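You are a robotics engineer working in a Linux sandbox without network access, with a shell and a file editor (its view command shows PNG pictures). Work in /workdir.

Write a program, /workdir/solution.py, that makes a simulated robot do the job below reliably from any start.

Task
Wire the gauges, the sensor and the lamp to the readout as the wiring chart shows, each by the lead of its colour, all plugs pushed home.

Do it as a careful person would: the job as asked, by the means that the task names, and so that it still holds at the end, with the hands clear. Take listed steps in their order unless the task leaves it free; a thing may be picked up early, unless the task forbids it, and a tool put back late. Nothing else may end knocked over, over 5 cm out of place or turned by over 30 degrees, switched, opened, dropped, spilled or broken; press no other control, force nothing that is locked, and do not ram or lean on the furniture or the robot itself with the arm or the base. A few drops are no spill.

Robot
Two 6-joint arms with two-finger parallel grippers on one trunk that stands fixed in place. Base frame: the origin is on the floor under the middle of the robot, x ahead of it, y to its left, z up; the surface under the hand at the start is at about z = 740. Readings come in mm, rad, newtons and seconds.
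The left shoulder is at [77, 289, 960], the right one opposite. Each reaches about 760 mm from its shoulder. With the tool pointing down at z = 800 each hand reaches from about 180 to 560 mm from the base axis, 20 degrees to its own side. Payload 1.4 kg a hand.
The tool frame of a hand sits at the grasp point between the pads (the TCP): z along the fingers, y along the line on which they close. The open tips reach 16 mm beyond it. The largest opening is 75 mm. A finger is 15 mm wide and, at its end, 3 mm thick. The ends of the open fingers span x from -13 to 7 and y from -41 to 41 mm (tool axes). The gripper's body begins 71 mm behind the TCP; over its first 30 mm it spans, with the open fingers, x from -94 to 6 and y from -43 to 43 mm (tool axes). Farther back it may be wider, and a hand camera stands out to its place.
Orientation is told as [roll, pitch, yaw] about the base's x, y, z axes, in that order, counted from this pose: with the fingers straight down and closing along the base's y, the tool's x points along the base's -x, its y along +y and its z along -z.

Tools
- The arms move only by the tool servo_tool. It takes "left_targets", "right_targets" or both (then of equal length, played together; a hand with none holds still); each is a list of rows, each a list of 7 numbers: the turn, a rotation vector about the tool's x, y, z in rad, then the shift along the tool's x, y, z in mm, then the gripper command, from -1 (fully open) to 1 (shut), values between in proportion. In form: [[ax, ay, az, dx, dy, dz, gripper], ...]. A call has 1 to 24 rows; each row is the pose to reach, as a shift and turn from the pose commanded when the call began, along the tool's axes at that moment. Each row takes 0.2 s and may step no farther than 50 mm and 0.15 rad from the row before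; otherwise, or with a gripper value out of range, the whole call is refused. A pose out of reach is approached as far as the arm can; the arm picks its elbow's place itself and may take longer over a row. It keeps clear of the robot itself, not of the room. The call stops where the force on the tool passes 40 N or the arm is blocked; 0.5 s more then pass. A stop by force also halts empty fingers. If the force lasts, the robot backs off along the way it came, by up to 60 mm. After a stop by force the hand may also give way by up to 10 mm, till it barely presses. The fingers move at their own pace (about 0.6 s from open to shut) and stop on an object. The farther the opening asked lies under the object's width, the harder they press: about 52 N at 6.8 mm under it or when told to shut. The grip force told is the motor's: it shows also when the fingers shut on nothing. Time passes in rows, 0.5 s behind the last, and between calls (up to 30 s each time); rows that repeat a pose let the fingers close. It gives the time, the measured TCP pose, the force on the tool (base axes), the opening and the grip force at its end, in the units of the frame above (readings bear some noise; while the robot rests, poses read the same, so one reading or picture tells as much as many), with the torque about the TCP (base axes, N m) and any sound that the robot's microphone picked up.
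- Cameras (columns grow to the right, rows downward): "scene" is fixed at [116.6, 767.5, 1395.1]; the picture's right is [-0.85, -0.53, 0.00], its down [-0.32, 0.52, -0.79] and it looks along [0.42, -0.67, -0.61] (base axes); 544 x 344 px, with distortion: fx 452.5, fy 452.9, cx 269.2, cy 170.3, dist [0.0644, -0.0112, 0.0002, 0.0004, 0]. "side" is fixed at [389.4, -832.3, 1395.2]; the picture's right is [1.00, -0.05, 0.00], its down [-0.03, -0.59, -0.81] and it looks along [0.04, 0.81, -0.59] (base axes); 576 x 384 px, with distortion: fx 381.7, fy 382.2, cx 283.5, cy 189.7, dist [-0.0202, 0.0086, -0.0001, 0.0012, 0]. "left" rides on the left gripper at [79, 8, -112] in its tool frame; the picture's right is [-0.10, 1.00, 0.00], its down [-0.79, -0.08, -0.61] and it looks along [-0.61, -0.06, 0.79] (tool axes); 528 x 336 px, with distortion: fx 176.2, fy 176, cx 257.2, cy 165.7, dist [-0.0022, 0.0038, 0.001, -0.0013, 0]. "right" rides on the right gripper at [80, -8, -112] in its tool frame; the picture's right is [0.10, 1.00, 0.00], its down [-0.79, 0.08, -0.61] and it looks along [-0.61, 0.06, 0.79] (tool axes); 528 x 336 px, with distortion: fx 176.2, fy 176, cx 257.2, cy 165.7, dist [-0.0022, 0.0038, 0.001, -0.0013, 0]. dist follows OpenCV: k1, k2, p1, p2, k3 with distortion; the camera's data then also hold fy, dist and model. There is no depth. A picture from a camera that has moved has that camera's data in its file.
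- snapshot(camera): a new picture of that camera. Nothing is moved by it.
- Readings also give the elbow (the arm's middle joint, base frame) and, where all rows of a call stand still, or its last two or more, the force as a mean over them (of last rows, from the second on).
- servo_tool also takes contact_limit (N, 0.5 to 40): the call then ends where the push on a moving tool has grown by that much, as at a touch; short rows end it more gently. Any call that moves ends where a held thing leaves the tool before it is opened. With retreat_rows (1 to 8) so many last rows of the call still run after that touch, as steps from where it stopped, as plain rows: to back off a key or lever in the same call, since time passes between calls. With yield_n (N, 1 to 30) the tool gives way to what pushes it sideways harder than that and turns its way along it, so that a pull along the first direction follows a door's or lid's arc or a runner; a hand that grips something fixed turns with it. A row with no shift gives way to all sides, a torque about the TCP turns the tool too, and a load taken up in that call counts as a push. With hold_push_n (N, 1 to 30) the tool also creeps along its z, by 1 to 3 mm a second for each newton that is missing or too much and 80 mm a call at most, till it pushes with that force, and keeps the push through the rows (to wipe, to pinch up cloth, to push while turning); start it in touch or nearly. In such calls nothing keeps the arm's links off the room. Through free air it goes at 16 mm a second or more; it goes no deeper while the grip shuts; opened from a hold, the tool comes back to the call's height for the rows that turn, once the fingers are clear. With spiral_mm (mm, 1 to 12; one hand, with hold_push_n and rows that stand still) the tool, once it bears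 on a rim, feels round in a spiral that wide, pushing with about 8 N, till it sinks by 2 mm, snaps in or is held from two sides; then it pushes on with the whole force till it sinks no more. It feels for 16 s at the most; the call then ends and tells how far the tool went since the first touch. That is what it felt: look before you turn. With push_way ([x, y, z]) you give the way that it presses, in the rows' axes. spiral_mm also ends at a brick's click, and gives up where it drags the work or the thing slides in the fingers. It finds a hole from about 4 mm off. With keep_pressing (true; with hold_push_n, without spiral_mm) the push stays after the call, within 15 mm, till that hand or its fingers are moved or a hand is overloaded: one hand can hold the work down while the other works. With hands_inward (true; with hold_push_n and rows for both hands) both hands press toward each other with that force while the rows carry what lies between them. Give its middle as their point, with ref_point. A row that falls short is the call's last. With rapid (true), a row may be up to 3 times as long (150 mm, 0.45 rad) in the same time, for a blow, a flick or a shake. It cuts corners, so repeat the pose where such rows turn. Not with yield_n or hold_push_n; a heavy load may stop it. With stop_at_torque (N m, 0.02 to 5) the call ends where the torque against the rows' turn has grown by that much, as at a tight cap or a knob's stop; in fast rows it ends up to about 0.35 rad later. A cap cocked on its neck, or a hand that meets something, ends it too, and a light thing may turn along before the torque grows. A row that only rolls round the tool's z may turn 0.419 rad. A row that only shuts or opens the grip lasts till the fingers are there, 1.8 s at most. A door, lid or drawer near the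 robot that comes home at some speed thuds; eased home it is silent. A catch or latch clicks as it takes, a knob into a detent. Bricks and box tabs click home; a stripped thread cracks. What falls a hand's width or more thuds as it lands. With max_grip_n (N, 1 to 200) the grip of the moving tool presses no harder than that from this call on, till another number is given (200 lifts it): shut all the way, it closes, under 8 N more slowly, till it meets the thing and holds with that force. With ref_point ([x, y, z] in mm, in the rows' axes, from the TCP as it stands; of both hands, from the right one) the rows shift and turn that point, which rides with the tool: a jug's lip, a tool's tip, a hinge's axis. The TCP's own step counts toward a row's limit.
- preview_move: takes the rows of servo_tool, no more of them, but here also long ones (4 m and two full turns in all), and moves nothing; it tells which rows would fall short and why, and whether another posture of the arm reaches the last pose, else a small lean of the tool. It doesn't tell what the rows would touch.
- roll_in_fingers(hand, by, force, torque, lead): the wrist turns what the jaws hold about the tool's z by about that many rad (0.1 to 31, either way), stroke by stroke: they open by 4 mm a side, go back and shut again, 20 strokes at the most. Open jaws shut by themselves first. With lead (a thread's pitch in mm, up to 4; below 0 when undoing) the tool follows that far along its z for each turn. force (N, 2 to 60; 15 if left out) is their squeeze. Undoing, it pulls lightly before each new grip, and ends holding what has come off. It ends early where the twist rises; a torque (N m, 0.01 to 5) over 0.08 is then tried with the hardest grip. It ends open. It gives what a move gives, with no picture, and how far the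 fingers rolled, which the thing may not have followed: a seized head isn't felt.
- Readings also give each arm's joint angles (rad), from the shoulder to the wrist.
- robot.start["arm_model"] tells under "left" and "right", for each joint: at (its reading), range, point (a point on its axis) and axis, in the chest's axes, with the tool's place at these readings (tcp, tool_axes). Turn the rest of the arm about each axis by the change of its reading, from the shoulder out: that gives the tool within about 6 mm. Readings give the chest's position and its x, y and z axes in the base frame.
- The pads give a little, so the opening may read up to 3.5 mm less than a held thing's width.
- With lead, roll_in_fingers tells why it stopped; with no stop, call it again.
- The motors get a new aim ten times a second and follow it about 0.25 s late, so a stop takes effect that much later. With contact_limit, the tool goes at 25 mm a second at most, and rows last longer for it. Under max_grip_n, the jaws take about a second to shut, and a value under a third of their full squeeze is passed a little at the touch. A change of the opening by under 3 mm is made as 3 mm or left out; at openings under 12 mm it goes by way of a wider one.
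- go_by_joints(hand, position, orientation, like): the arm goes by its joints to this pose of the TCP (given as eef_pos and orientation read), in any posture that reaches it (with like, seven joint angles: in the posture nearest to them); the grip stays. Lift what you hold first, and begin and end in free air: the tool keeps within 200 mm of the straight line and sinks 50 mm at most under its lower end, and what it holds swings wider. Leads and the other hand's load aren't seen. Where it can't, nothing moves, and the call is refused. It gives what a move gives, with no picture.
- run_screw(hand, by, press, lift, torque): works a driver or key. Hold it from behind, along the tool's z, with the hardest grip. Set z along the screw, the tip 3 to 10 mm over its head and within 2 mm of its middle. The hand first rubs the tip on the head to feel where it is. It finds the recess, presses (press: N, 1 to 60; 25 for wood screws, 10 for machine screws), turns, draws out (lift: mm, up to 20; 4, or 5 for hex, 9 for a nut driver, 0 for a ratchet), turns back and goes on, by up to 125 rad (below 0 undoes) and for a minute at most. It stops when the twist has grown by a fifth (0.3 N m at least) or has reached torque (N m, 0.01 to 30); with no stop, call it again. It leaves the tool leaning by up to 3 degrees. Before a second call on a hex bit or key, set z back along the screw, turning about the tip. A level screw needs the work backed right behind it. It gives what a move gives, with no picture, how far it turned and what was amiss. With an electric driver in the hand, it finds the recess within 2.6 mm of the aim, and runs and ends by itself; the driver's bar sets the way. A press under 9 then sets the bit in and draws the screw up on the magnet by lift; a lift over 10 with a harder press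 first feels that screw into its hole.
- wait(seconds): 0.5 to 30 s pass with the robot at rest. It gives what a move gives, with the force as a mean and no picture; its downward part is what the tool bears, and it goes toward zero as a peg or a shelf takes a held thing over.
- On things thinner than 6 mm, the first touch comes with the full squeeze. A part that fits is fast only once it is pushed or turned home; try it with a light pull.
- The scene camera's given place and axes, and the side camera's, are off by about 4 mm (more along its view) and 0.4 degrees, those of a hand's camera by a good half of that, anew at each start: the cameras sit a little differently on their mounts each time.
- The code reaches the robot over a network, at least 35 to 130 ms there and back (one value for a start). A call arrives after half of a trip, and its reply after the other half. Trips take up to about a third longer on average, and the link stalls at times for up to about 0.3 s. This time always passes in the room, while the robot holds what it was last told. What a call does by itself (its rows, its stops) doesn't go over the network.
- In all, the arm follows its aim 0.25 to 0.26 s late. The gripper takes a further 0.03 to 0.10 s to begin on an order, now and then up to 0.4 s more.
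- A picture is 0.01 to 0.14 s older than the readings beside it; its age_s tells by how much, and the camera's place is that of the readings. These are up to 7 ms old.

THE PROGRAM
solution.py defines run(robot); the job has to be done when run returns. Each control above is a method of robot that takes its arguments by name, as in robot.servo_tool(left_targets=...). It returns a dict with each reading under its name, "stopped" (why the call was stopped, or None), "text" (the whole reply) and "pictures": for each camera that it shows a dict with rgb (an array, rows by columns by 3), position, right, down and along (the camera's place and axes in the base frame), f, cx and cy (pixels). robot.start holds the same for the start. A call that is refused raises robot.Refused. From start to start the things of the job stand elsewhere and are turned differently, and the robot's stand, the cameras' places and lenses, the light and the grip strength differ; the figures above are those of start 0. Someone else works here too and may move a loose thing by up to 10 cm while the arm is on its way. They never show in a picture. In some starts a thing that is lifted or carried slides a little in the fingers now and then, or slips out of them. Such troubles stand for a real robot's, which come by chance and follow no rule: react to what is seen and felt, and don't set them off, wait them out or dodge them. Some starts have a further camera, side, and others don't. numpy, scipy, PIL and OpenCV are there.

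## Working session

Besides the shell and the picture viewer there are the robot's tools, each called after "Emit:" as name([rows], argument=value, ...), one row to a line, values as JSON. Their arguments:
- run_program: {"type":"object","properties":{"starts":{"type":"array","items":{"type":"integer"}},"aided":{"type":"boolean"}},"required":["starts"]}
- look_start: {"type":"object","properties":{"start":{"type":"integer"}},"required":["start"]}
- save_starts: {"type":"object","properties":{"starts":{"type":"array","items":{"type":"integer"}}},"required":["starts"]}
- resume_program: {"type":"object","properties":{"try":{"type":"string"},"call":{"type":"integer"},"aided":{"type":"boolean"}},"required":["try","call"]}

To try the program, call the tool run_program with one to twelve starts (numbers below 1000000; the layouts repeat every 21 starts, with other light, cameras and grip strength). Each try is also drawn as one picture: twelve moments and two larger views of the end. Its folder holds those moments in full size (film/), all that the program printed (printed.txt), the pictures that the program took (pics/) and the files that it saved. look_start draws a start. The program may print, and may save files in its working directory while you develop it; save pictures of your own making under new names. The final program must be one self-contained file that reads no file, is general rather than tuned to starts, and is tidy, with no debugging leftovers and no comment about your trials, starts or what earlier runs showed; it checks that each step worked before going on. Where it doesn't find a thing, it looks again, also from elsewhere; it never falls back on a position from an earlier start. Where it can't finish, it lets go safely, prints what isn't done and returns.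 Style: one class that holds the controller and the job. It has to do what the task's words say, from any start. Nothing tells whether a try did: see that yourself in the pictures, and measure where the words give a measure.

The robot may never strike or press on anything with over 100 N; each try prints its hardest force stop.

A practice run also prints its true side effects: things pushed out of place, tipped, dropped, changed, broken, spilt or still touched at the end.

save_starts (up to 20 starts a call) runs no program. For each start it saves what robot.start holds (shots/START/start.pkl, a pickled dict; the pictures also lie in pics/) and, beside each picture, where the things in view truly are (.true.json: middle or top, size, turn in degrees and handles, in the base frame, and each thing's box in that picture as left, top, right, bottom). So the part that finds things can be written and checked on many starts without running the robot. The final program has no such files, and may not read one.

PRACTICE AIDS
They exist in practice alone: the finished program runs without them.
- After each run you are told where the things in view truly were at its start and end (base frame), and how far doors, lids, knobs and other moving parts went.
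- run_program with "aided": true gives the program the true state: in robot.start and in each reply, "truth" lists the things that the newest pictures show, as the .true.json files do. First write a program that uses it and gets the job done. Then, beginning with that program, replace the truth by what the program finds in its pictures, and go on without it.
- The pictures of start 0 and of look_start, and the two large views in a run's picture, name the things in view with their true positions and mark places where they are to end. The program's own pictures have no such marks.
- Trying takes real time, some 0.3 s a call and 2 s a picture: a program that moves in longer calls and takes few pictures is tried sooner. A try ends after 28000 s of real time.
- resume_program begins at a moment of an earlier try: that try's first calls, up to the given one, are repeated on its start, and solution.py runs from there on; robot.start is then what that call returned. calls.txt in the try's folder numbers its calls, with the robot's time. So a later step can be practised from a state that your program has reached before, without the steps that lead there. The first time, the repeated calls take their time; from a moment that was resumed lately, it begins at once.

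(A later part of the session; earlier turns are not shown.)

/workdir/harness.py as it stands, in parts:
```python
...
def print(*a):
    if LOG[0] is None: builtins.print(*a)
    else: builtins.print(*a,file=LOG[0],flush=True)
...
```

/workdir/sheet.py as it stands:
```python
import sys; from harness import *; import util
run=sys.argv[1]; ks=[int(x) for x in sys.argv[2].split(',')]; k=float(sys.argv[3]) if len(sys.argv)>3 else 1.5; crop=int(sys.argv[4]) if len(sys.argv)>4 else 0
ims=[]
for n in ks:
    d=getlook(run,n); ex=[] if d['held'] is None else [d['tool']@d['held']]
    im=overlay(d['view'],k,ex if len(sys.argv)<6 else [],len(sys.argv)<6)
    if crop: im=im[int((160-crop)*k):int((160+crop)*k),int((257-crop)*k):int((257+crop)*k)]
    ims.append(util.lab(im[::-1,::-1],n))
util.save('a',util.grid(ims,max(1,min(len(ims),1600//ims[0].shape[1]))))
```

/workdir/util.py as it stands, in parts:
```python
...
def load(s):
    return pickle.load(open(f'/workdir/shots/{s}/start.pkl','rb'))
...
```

View /workdir/v/a.png

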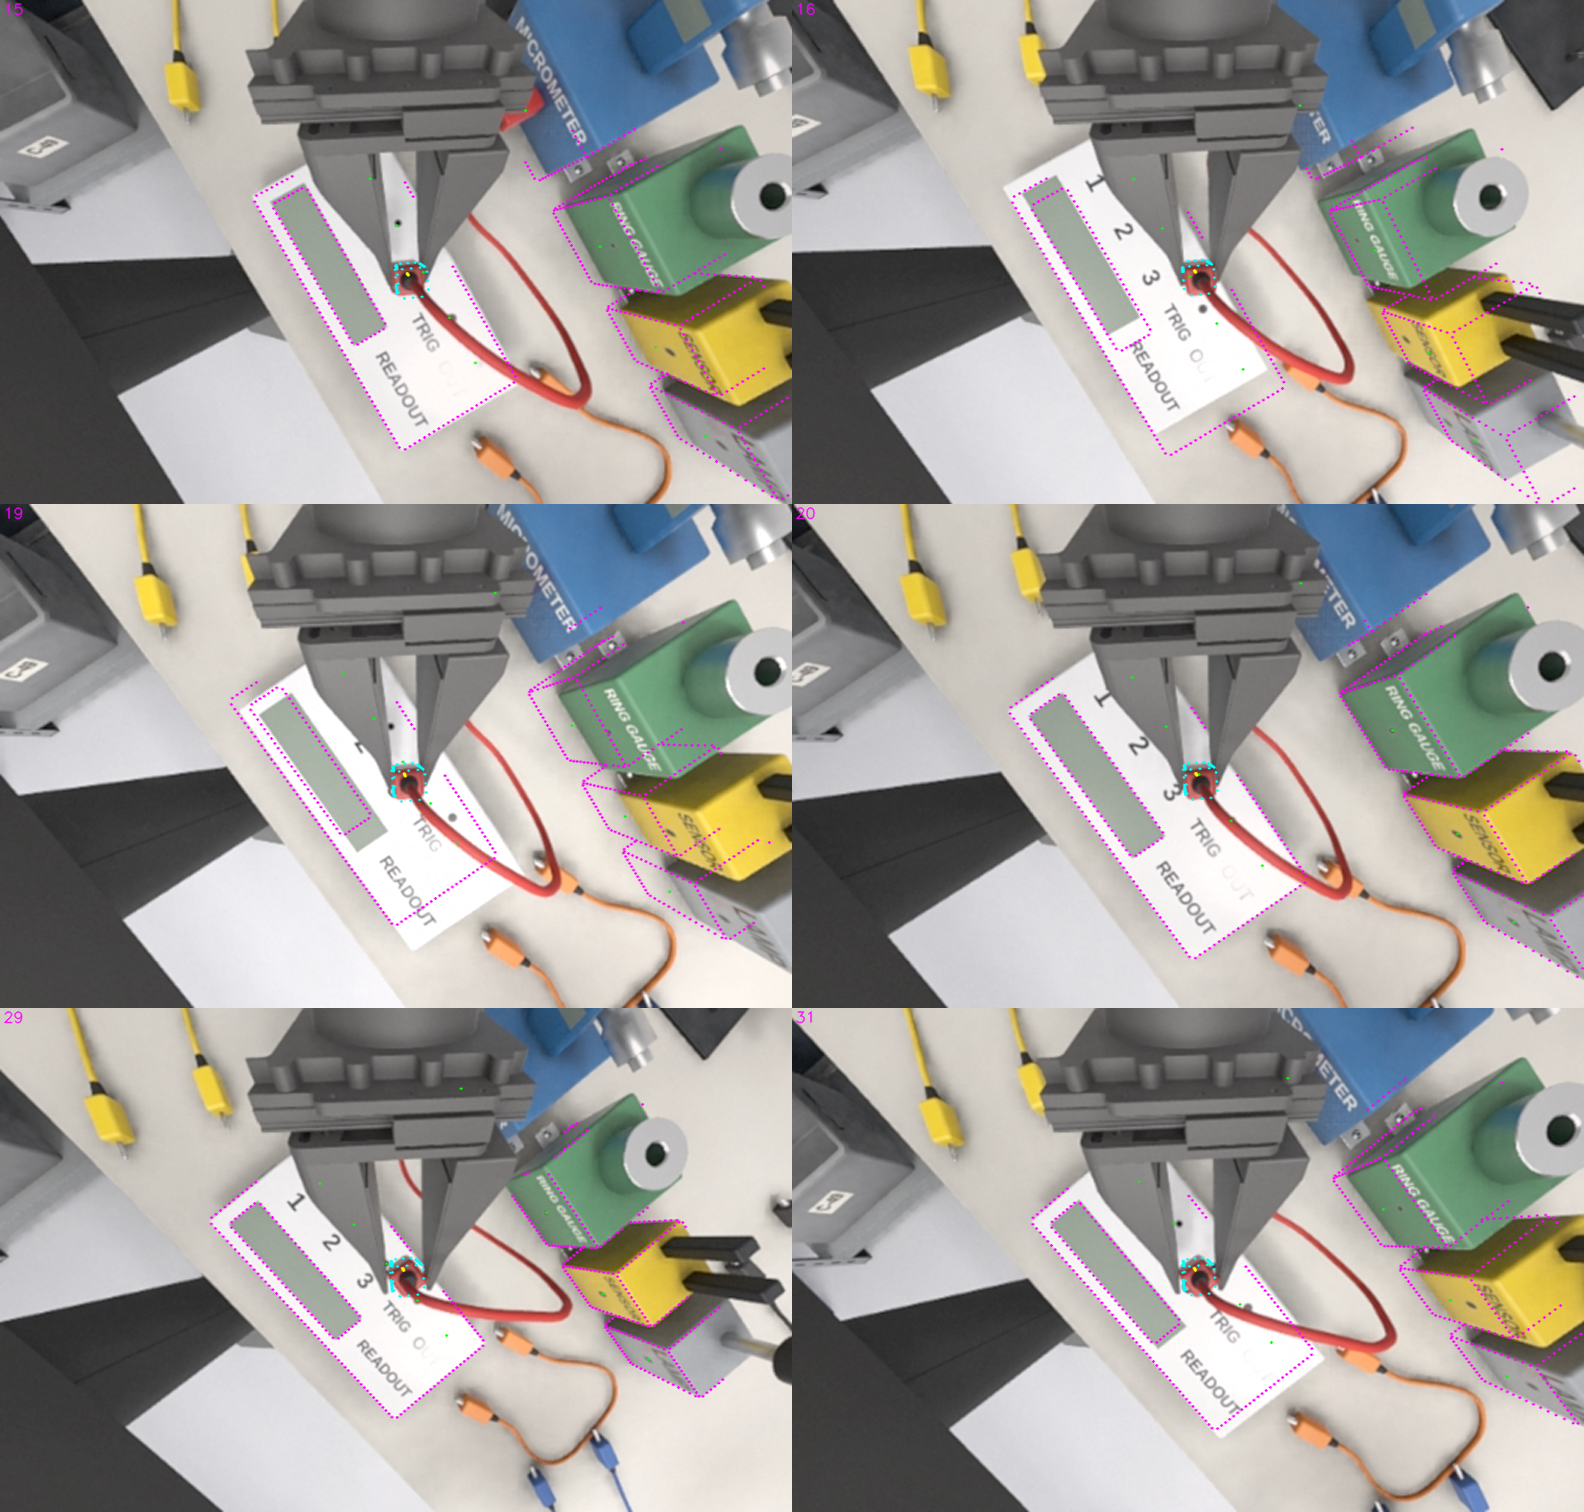

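```bash
cd /workdir; ls runs/031_start1/film runs/031_start1/pics | head -24; python - <<'EOF'
import cv2,glob,numpy as np
fs=sorted(glob.glob('runs/031_start1/film/*.png'))
ims=[cv2.imread(f) for f in (fs[6],fs[7],fs[11])]
print([i.shape for i in ims])
h,w=ims[0].shape[:2]
c=[cv2.resize(i[int(.35*h):int(.85*h),int(.2*w):int(.65*w)],None,fx=3,fy=3,interpolation=cv2.INTER_CUBIC) for i in ims[1:]]
cv2.imwrite('v/a.png',np.hstack(c))
EOF
```

```text
runs/031_start1/film:
00_0s.png
01_54s.png
02_88s.png
03_140s.png
04_228s.png
05_351s.png
06_485s.png
07_686s.png
08_879s.png
09_1084s.png
10_1267s.png
11_1529s.png

runs/031_start1/pics:
000_left.json
000_left.png
000_right.json
000_right.png
000_scene.json
000_scene.png
000_side.json
000_side.png
001_left.json
[(400, 640, 3), (400, 640, 3), (400, 640, 3)]
```

View /workdir/v/a.png

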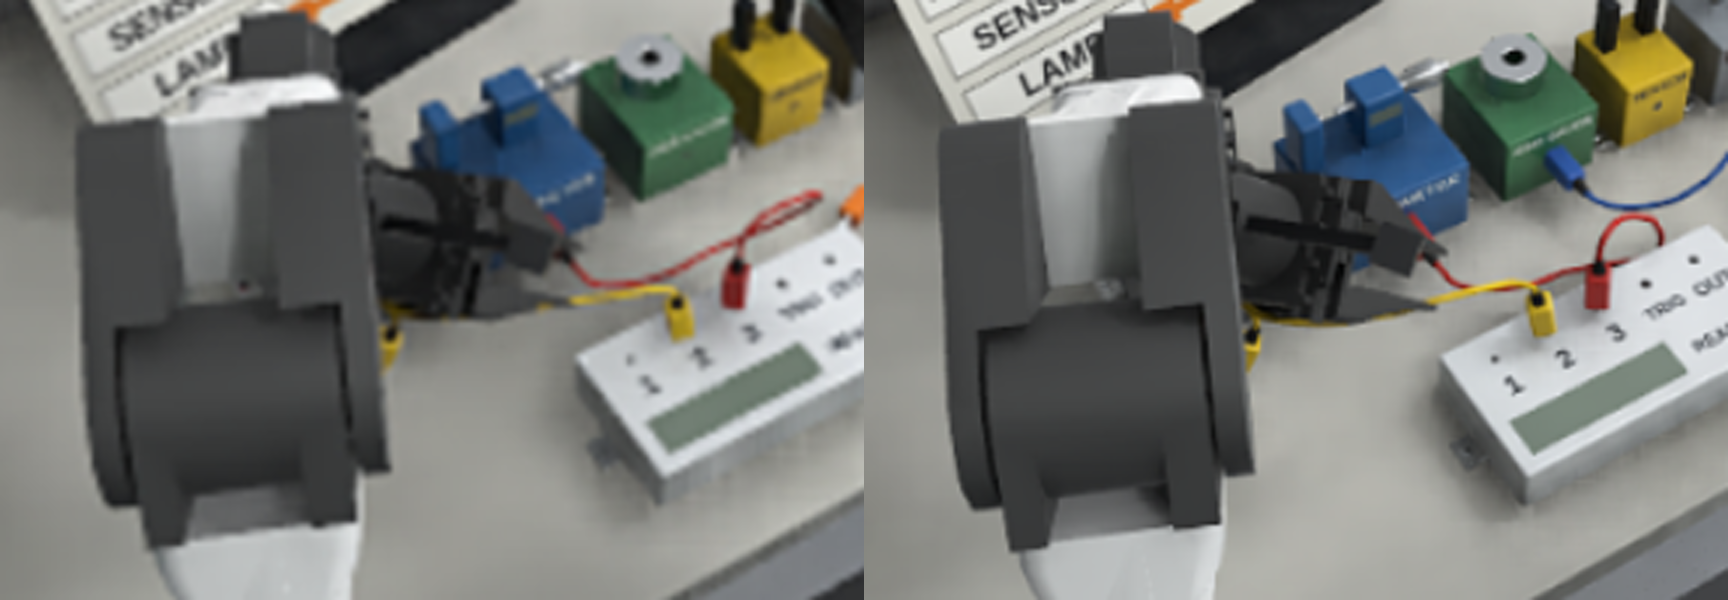

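```bash
cd /workdir; python sheet.py 031_start9 36,37,40,41,42,63,67,68,71,76,79,80 1 0
```

```text
(no output)
```

View /workdir/v/a.png

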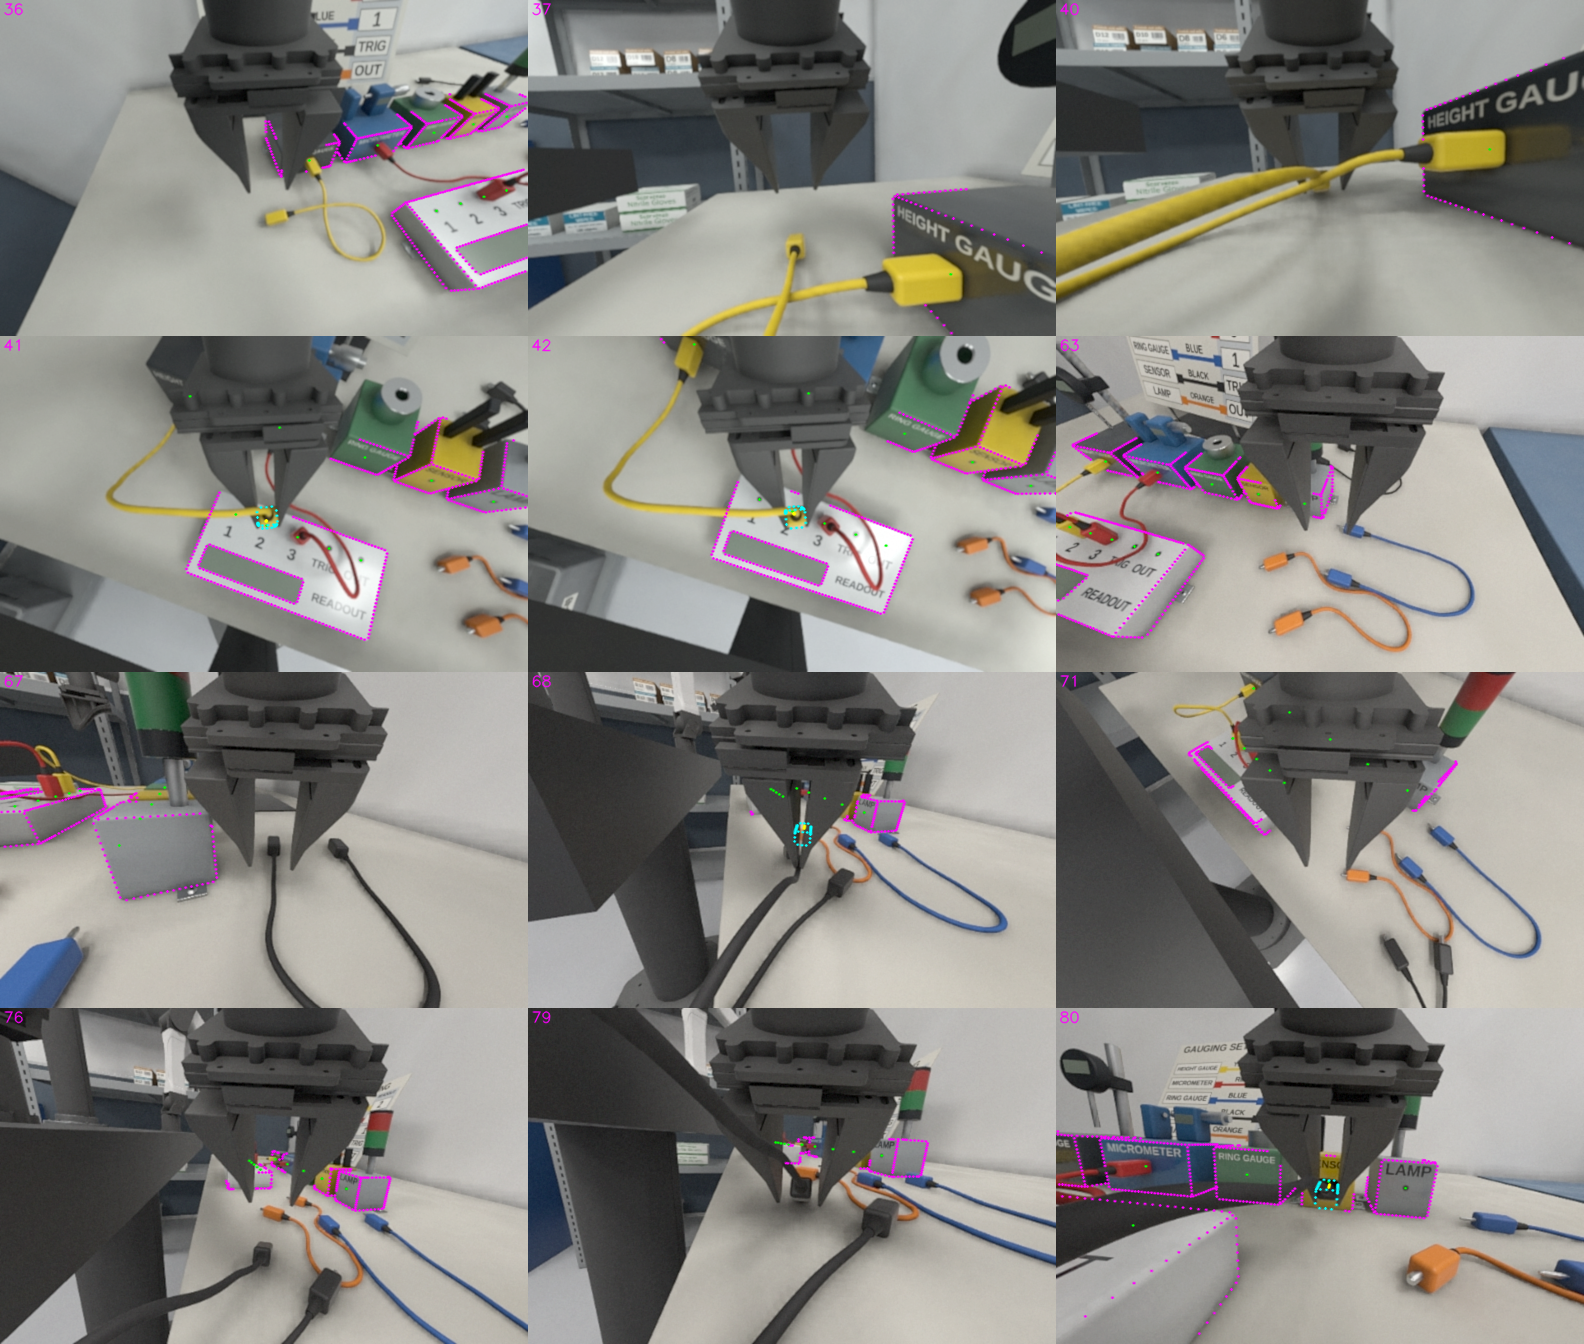

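View /workdir/runs/031_start9/film.png

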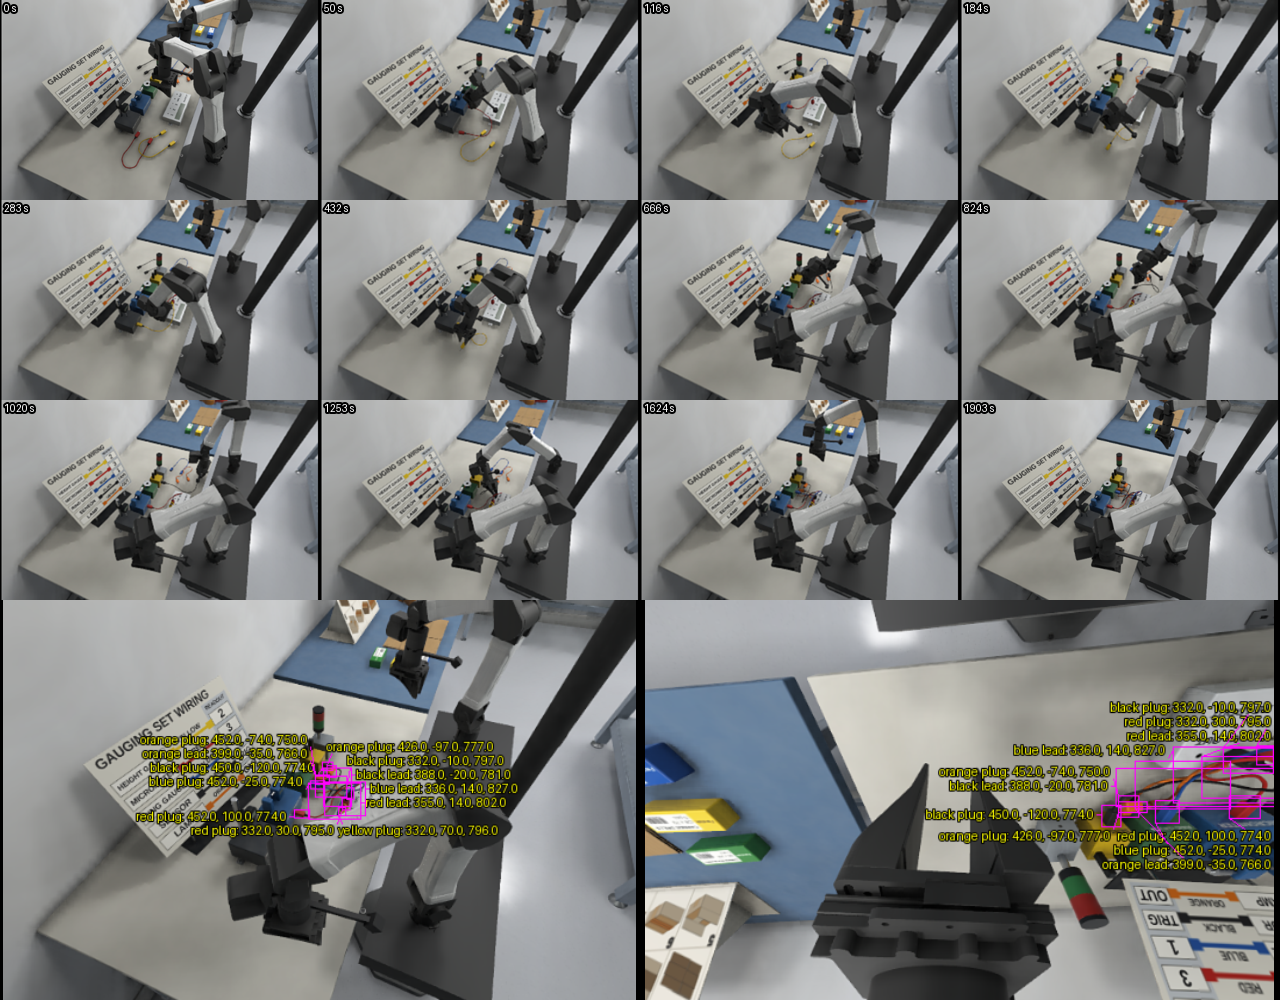

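```bash
cd /workdir; cat > t51.py <<'EOF'
import sys; from harness import *
# history of loose plugs of leads not in work
for run in sys.argv[1:]:
    print(run); last={}
    for f in sorted(glob.glob(f'runs/{run}*/look_*.pkl')):
        d=pickle.load(open(f,'rb'))
        for c in PIN_LENGTH:
            if c==d['colour']: last.pop(c,None); continue
            for t in d['truth']:
                if not t[0].startswith(c): continue
                L=last.setdefault(c,[])
                if all(np.linalg.norm(t[1]-p)>12 for p in L):
                    if len(L)>=2: print(' ',f[-7:-4],'work',d['colour'],'held' if d['held'] is not None else '', c,t[1].round(),t[2],t[3])
                    L.append(t[1])
EOF
python t51.py 031_start9 031_start1 029_start12 029_start2 | head -70
```

```text
031_start9
  015 work red held yellow [-17. 193.   8.] 101.0 90
  153 work blue held orange [ 123. -125.   43.] -180.0 80
  153 work blue held orange [137. -91.  14.] -164.0 68
031_start1
  083 work black  yellow [ 94. 215.  35.] 45.0 22
  084 work black  yellow [121. 207.  39.] 58.0 20
  178 work orange held blue [  64. -396.   18.] 140.0 54
  179 work orange  blue [  88. -371.   11.] 114.0 78
  188 work orange held blue [  81. -345.    9.] 125.0 85
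  207 work orange held blue [ 119. -343.    8.] 99.0 90
  208 work orange  blue [ 117. -331.    8.] 133.0 90
  213 work orange held blue [ -37. -132.   12.] -139.0 100
  214 work orange  blue [ -53. -133.   10.] -118.0 96
  219 work orange held blue [  -5. -163.   10.] -126.0 98
  220 work orange  blue [ -19. -163.    9.] -105.0 92
  225 work orange held blue [ -16. -177.   10.] -115.0 97
  243 work orange held blue [   0. -148.    9.] -134.0 94
  244 work orange  blue [ -14. -148.    9.] -105.0 93
029_start12
  090 work blue held orange [  40. -213.    8.] 137.0 90
029_start2
  014 work red held yellow [-13. 187.   8.] 41.0 90
  079 work orange held blue [ 107. -313.    8.] 80.0 90
  079 work orange held blue [ 130. -345.    9.] -166.0 86
```

```bash
cd /workdir && wc -l src/* && cat src/00_head* && cat build.sh
```

```text
  346 src/00_head.py
  284 src/10_vision.py
  257 src/20_plugs.py
  679 src/30_job.py
    4 src/40_run.py
 1570 total
"""Wire the gauges, the sensor and the lamp to the readout.

All planning is done in the bench frame: its origin is on the table under the middle of the
readout, x points at the instruments and z up.  Lengths are in mm, poses are 4 x 4 matrices.
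A plug's frame sits in the middle of its body, with z along the pin and y across the fingers.
"""
from contextlib import suppress
from dataclasses import dataclass, replace
from itertools import islice, product

import cv2
import numpy as np
from scipy.spatial.transform import Rotation

HANDS = ("left", "right")
SIDE = {"left": 1, "right": -1}
JOINTS = [0, 1, 3, 4, 5, 6]                     # the readings carry one dummy joint
STIFFNESS = np.array([330e3, 400e3, 300e3, 16e3, 15e3, 15e3])      # N mm / rad
FLEX = 0.11                                     # the links bend by this share of what the joints give
TABLE_HEIGHT = 740.0
FULL_OPENING = 75.0

# Housings as x0, x1, y0, y1, height.
HOUSINGS = {
    "readout": (-52, 52, -110, 110, 41),
    "height gauge": (165, 275, 155, 255, 64),
    "micrometer": (165, 255, 15, 125, 64),
    "ring gauge": (165, 255, -95, -15, 64),
    "sensor": (165, 235, -180, -120, 64),
    "lamp": (165, 235, -265, -205, 64),
}
HOUSING_ROUNDING = 3.0
DISPLAY = (-42, -14, -22, 98)
# What stands on the housings, and the room that the chart takes.
FITTINGS = ((205, 268, 175, 235, 200), (205, 245, -15, 118, 112), (200, 252, -82, -28, 86),
            (202, 226, -176, -124, 110), (190, 236, -258, -212, 184))
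CHART_ROOM = (310, 600, -215, 345, 330)
TABLE = (-105, 595, -600, 600)
SHELF = (-200, 162, -440, 440, 800, 875)        # the robot's own, in the base frame

DEVICE_SOCKETS = {name: (165, (box[2] + box[3]) / 2, 34)
                  for name, box in HOUSINGS.items() if name != "readout"}
READOUT_SOCKETS = {name: (30, y, 41)
                   for name, y in zip(("1", "2", "3", "TRIG", "OUT"), (80, 40, 0, -40, -80))}
SOCKETS = {**DEVICE_SOCKETS, **READOUT_SOCKETS}
WIDE_SOCKETS = ("sensor", "lamp", "TRIG", "OUT")

# The wiring chart, in an order that leaves each hand room beside the plugs that are already in.
WIRING = {"left": (("red", "micrometer", "3"), ("yellow", "height gauge", "2")),
          "right": (("black", "sensor", "TRIG"), ("blue", "ring gauge", "1"), ("orange", "lamp", "OUT"))}

HUES = {"red": 2, "orange": 24.5, "yellow": 48, "blue": 221, "green": 135}
PIN_LENGTH = {"yellow": 14, "red": 14, "blue": 14, "black": 10, "orange": 10}
PLUG_HALF = np.array([8.0, 8.0, 16.0])
PLUG_ROUNDING = 3.0
PLUG_WIDTHS = (12.5, 22)                        # between the fingers, flat or on edge
SLEEVE_RADIUS = 5.0
FINGERTIPS = np.array([(5.5, 0, 16), (-6, 0, 16)])      # the corners of the fingers' ends
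GRIP_POINT = np.array([-3.0, 0.0, 9.0])         # the middle of the pads' hold on a plug
LEAD_RADIUS = 2.5
HOVER = 65
ROOM_TO_PLUG = 2
THINNEST = 1.5                                  # fingers closer than this hold nothing
PUSHES = (10, 14, 18, 22, 26, 30)
ROCKING = np.radians(3)
BESIDE = (0, 9)
LANE = 70                                       # plugs are carried this side of the instruments
OUTSIDE = 360                                   # and this far out past the ends of their row
LEAD_SPAN = 280
REST = np.array([100, 330])                     # the open table beside the instruments
ATTEMPTS = 10
SEARCH = ((0, 0), (3, 0), (-3, 0), (1.5, 2.6), (-1.5, -2.6), (-1.5, 2.6), (1.5, -2.6), (6, 0), (-6, 0))
GRASP_OPENING = 30
RELEASE_OPENING = 25
# Ways to take a lying plug, as the tool's tilt and its turn from the pin's heading.
FOR_DEVICE = [(40, 0), (35, 0)]
FOR_READOUT = [(47, 0), (44, 0)]
FROM_BEHIND = [(tilt, 0) for tilt in (25, 15, 5)]
FROM_AHEAD = [(tilt, 180) for tilt in (15, 30, 0, 40, -15)]
CABLE_WAYS = [(tilt, yaw) for yaw in (0, 180, 25, -25, 155, -155, 50, -50, 130, -130)
              for tilt in (20, 30, 8)]
# Where the left hand looks over the table from: x, y, z, heading, tilt.
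VIEWPOINTS = ((70, 300, 150, -10, 0), (200, 370, 150, -10, 10), (-30, 250, 150, -40, -15),
              (60, 120, 200, -20, 10), (130, 430, 150, 30, 0), (260, 380, 170, -30, 35))
REGISTER_TRIES = 5
MAP_STEP = 2.5
MAP_SHAPE = (481, 281)
# Stretches of an open finger's outline as its camera sees it.
FINGER_EDGES = np.array([[(-21.2, 37.5, -3.7), (-7.5, 37.5, 12.9)],
                         [(-5, 37.5, 15.3), (3, 37.5, 16)], [(5, 41.2, 14), (5, 44.9, -6)]])


class Trouble(Exception):
    """A step did not work out; the job may try it again, knowing of these plugs on the table."""

    def __init__(self, message, plugs=()):
        super().__init__(message)
        self.plugs = list(plugs)


# ---------------------------------------------------------------- geometry

def pose(rotation=np.eye(3), position=(0, 0, 0)):
    result = np.eye(4)
    result[:3, :3], result[:3, 3] = rotation, position
    return result


def shift(x, y=None, z=None):
    return pose(position=x if y is None else (x, y, z))


def turn(vector):
    return pose(cv2.Rodrigues(np.asarray(vector, float))[0])


def screw(twist):
    """The pose for a shift (mm) and a rotation vector (rad), given as six numbers."""
    return shift(twist[:3]) @ turn(twist[3:])


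def twist_of(frame):
    return np.r_[frame[:3, 3], cv2.Rodrigues(frame[:3, :3])[0].ravel()]


def inverse(frame):
    return pose(frame[:3, :3].T, -frame[:3, :3].T @ frame[:3, 3])


def carry(frame, points):
    return np.asarray(points, float) @ frame[:3, :3].T + frame[:3, 3]


def unit(vectors):
    return vectors / (np.linalg.norm(vectors, axis=-1, keepdims=True) + 1e-12)


def nearest_rotation(matrix):
    u, _, vt = np.linalg.svd(np.asarray(matrix, float))
    return u @ vt


def tool_pose(position, heading=0.0, tilt=0.0):
    """Fingers down, then leaning forward by tilt, the whole turned to heading (degrees)."""
    return (shift(position) @ turn([0, 0, np.radians(heading)])
            @ turn([0, np.radians(180 - tilt), 0]))


def lying_plug(x, y, heading):
    return tool_pose((x, y, PLUG_HALF[0]), heading, 90)


def heading_of(frame):
    return np.degrees(np.arctan2(-frame[0, 1], frame[1, 1]))


def unrolled(plug):
    """The plug turned about its pin till its sides are upright."""
    return tool_pose(plug[:3, 3], bearing(plug[:2, 2]), np.degrees(np.arccos(-plug[2, 2])))


def bearing(way):
    return np.degrees(np.arctan2(way[1], way[0]))


def wrap(degrees):
    return (degrees + 180) % 360 - 180


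def sizes(millimetres, degrees):
    """Six numbers to scale a twist by, from one or three lengths and one or three angles."""
    return np.r_[np.ones(3) * millimetres, np.radians(np.ones(3) * degrees)]


def nudge(frame, twist):
    """The frame shifted, and turned about its own origin, in the outer axes."""
    return pose(turn(twist[3:])[:3, :3] @ frame[:3, :3], frame[:3, 3] + twist[:3])


def difference(frame, other):
    """The nudge that takes `other` to `frame`."""
    return np.r_[frame[:3, 3] - other[:3, 3], twist_of(frame @ inverse(other))[3:]]


def between(start, end, millimetres, radians):
    """Poses on the straight way to `end`, no farther apart than this."""
    way = difference(end, start)
    count = int(max(np.linalg.norm(way[:3]) / millimetres, np.linalg.norm(way[3:]) / radians)) + 1
    return [nudge(start, way * k / count) for k in range(1, count + 1)]


def apart(frame, other):
    return np.linalg.norm(frame[:2, 3] - other[:2, 3])


def pin_angle(held):
    """How far (degrees) a held plug's pin is turned from the fingers toward the camera."""
    return np.degrees(np.arctan2(held[0, 2], held[2, 2]))


def pin_tip(colour):
    return shift(0, 0, PLUG_HALF[2] + PIN_LENGTH[colour])


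def bend_of(plug, others):
    """How far to a plug's left these other parts of its lead lie, in sum."""
    return sum(carry(inverse(plug), other[:3, 3])[1] for other in others)


def squared(held):
    """A plug's pose in the tool frame once the fingers have centred and aligned it."""
    return shift(held[0, 3], 0, held[2, 3]) @ turn([0, np.radians(pin_angle(held)), 0])


def box_limits(boxes, floor=0):
    """Lower and upper corners of boxes that stand on the table, or at this height."""
    boxes = np.array(list(boxes), float)
    return np.c_[boxes[:, [0, 2]], np.full(len(boxes), floor)], boxes[:, [1, 3, 4]]


def box_distance(points, low, high):
    """From each point to the nearest box; below zero inside one."""
    gap = np.maximum(low - points[..., None, :], points[..., None, :] - high)
    return (np.linalg.norm(np.maximum(gap, 0), axis=-1) + np.minimum(gap.max(-1), 0)).min(-1)


def hidden(points, eye, low, high):
    """Which points lie behind or inside one of the boxes, seen from the eye."""
    way = (eye - points)[..., None, :] + 1e-9
    a, b = (low - points[..., None, :]) / way, (high - points[..., None, :]) / way
    enter, leave = np.minimum(a, b).max(-1), np.maximum(a, b).min(-1)
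    return ((leave > np.maximum(enter, 0)) & (enter < 1)).any(-1)


def box_outline(centre, half, rounding, eye, spacing):
    """Points and directions on the edges that the eye sees of a rounded box.

    The third result tells which of them are on its silhouette.
    """
    points, ways, outer = [], [], []
    for axis in range(3):
        a, b = (axis + 1) % 3, (axis + 2) % 3
        reach = half[axis] - rounding - 0.5
        steps = np.linspace(-reach, reach, max(3, int(2 * reach / spacing)))
        for sign_a, sign_b in ((1, 1), (1, -1), (-1, 1), (-1, -1)):
            out = np.zeros(3)
            out[a], out[b] = sign_a, sign_b
            core = centre + out * (half - rounding)
            facing = (eye - core) * out
            seen = int(facing[a] > rounding) + int(facing[b] > rounding)
            if not seen:
                continue
            way = np.eye(3)[axis]
            normal = unit(out if seen == 2 else np.cross(way, eye - core))
            normal = normal * np.sign(normal @ out)
            points += [core + rounding * normal + s * way for s in steps]
            ways += [way] * len(steps)
            outer += [seen == 1] * len(steps)
    return np.array(points), np.array(ways), np.array(outer)


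def hand_spheres(opening):
    """Spheres (x, y, z, radius) that wrap the gripper and its camera, in the tool frame."""
    gap = opening / 2
    finger = [(2, 1.5, 13, 3.5), (-4, 1.5, 13, 3.5), (1, 3, 2, 6), (-12, 3, 1, 6), (-3, 6, -16, 10),
              (-23, 5, -16, 9), (-8, 10, -42, 15), (-42, 9, -38, 13), (-66, 8, -50, 10),
              (-87, 6, -58, 8)]
    fingers = [(x, side * (gap + y), z, r) for x, y, z, r in finger for side in (1, -1)]
    body = [(x, y, -76, 16) for x in (-10, -44, -78) for y in (-30, 0, 30)]
    body += [(-44, 0, z, 33) for z in (-105, -140, -175)]
    camera = [(x, 0, -120, 8) for x in (5, 25, 45, 62)] + [(86, 0, -120, 21)]
    return np.array(fingers + body + camera, float)


def hand_hulls(opening):
    """The corners of the two fingers and of their rail, in the tool frame."""
    finger = np.array([(7, 0, 16), (7, 4, 16), (-7, 0, 16), (-7, 4, 16), (6, 0, -62), (6, 28, -55),
                       (6, 28, -86), (-90, 0, -58), (-90, 22, -58)]) + (0, opening / 2, 0)
    return finger, finger * (1, -1, 1), np.array(list(product((6, -90), (46, -46), (-57, -100))))


@dataclass
class Chain:
    """An arm's joints, as axes in space at the angles `rest`."""

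    rest: np.ndarray
    limits: np.ndarray
    points: np.ndarray
    axes: np.ndarray
    tool: np.ndarray

    @classmethod
    def of(cls, model, chest):
        rest, limits, points, axes = (np.array(model[key], float)[JOINTS]
                                      for key in ("at", "range", "point", "axis"))
        tool = pose(nearest_rotation(np.transpose(model["tool_axes"])), model["tcp"])
        return cls(rest, limits, carry(chest, points), unit(axes) @ chest[:3, :3].T, chest @ tool)

    def links(self, angles):
        """The tool's pose, and each joint's point and axis."""
        frame, points, axes = np.eye(4), [], []
        for point, axis, angle in zip(self.points, self.axes, angles - self.rest):
            points.append(frame[:3, :3] @ point + frame[:3, 3])
            axes.append(frame[:3, :3] @ axis)
            rotation = cv2.Rodrigues(axis * angle)[0]
            frame = frame @ pose(rotation, point - rotation @ point)
        return frame @ self.tool, np.array(points), np.array(axes)

    def jacobian(self, angles):
        tool, points, axes = self.links(angles)
        return tool, np.vstack([np.cross(axes, tool[:3, 3] - points).T, axes.T])

    def solve(self, goal, seed=None):
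        """Joint angles for a tool pose, or None if the arm cannot take it."""
        if seed is None:
            offset = goal[:3, 3] - self.points[0]
            azimuth = np.arctan2(offset[1], offset[0])
            roll = (np.radians(heading_of(goal)) - azimuth + np.pi) % (2 * np.pi) - np.pi
            seed = np.array([azimuth * self.axes[0, 2], 0.7, 1.5, 0.5, np.pi / 2,
                             -np.clip(roll, -1.6, 1.6) * self.axes[0, 2]])
        weights = np.array([1, 1, 1, 200, 200, 200.0])
        angles = seed
        for _ in range(25):
            tool, jacobian = self.jacobian(angles)
            error = weights * difference(goal, tool)
            if np.abs(error).max() < 0.05:
                return angles
            jacobian = jacobian * weights[:, None]
            step = np.linalg.solve(jacobian.T @ jacobian + 25 * np.eye(6), jacobian.T @ error)
            angles = np.clip(angles + step * min(1, 0.5 / np.abs(step).max()), *self.limits.T)
        return None

    def slack(self, angles):
        """How far (degrees) the nearest joint is from its stop."""
        return np.degrees(np.minimum(angles - self.limits[:, 0], self.limits[:, 1] - angles).min())

    def spheres(self, angles, opening):
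        """Spheres round the hand, then the wrist and the forearm."""
        tool, points, axes = self.links(angles)
        hand = hand_spheres(opening)
        hand[:, :3] = carry(tool, hand[:, :3])
        arm = [(*(points[4] + 25 * axes[4]), 38), (*(points[3] + points[4]) / 2, 38)]
        arm += [(*(points[3] + s * (points[2] - points[3])), 42) for s in np.linspace(0, 1, 6)]
        return np.vstack([hand, arm])


#!/bin/sh
cd /workdir; cat src/*.py > wiring.py
```

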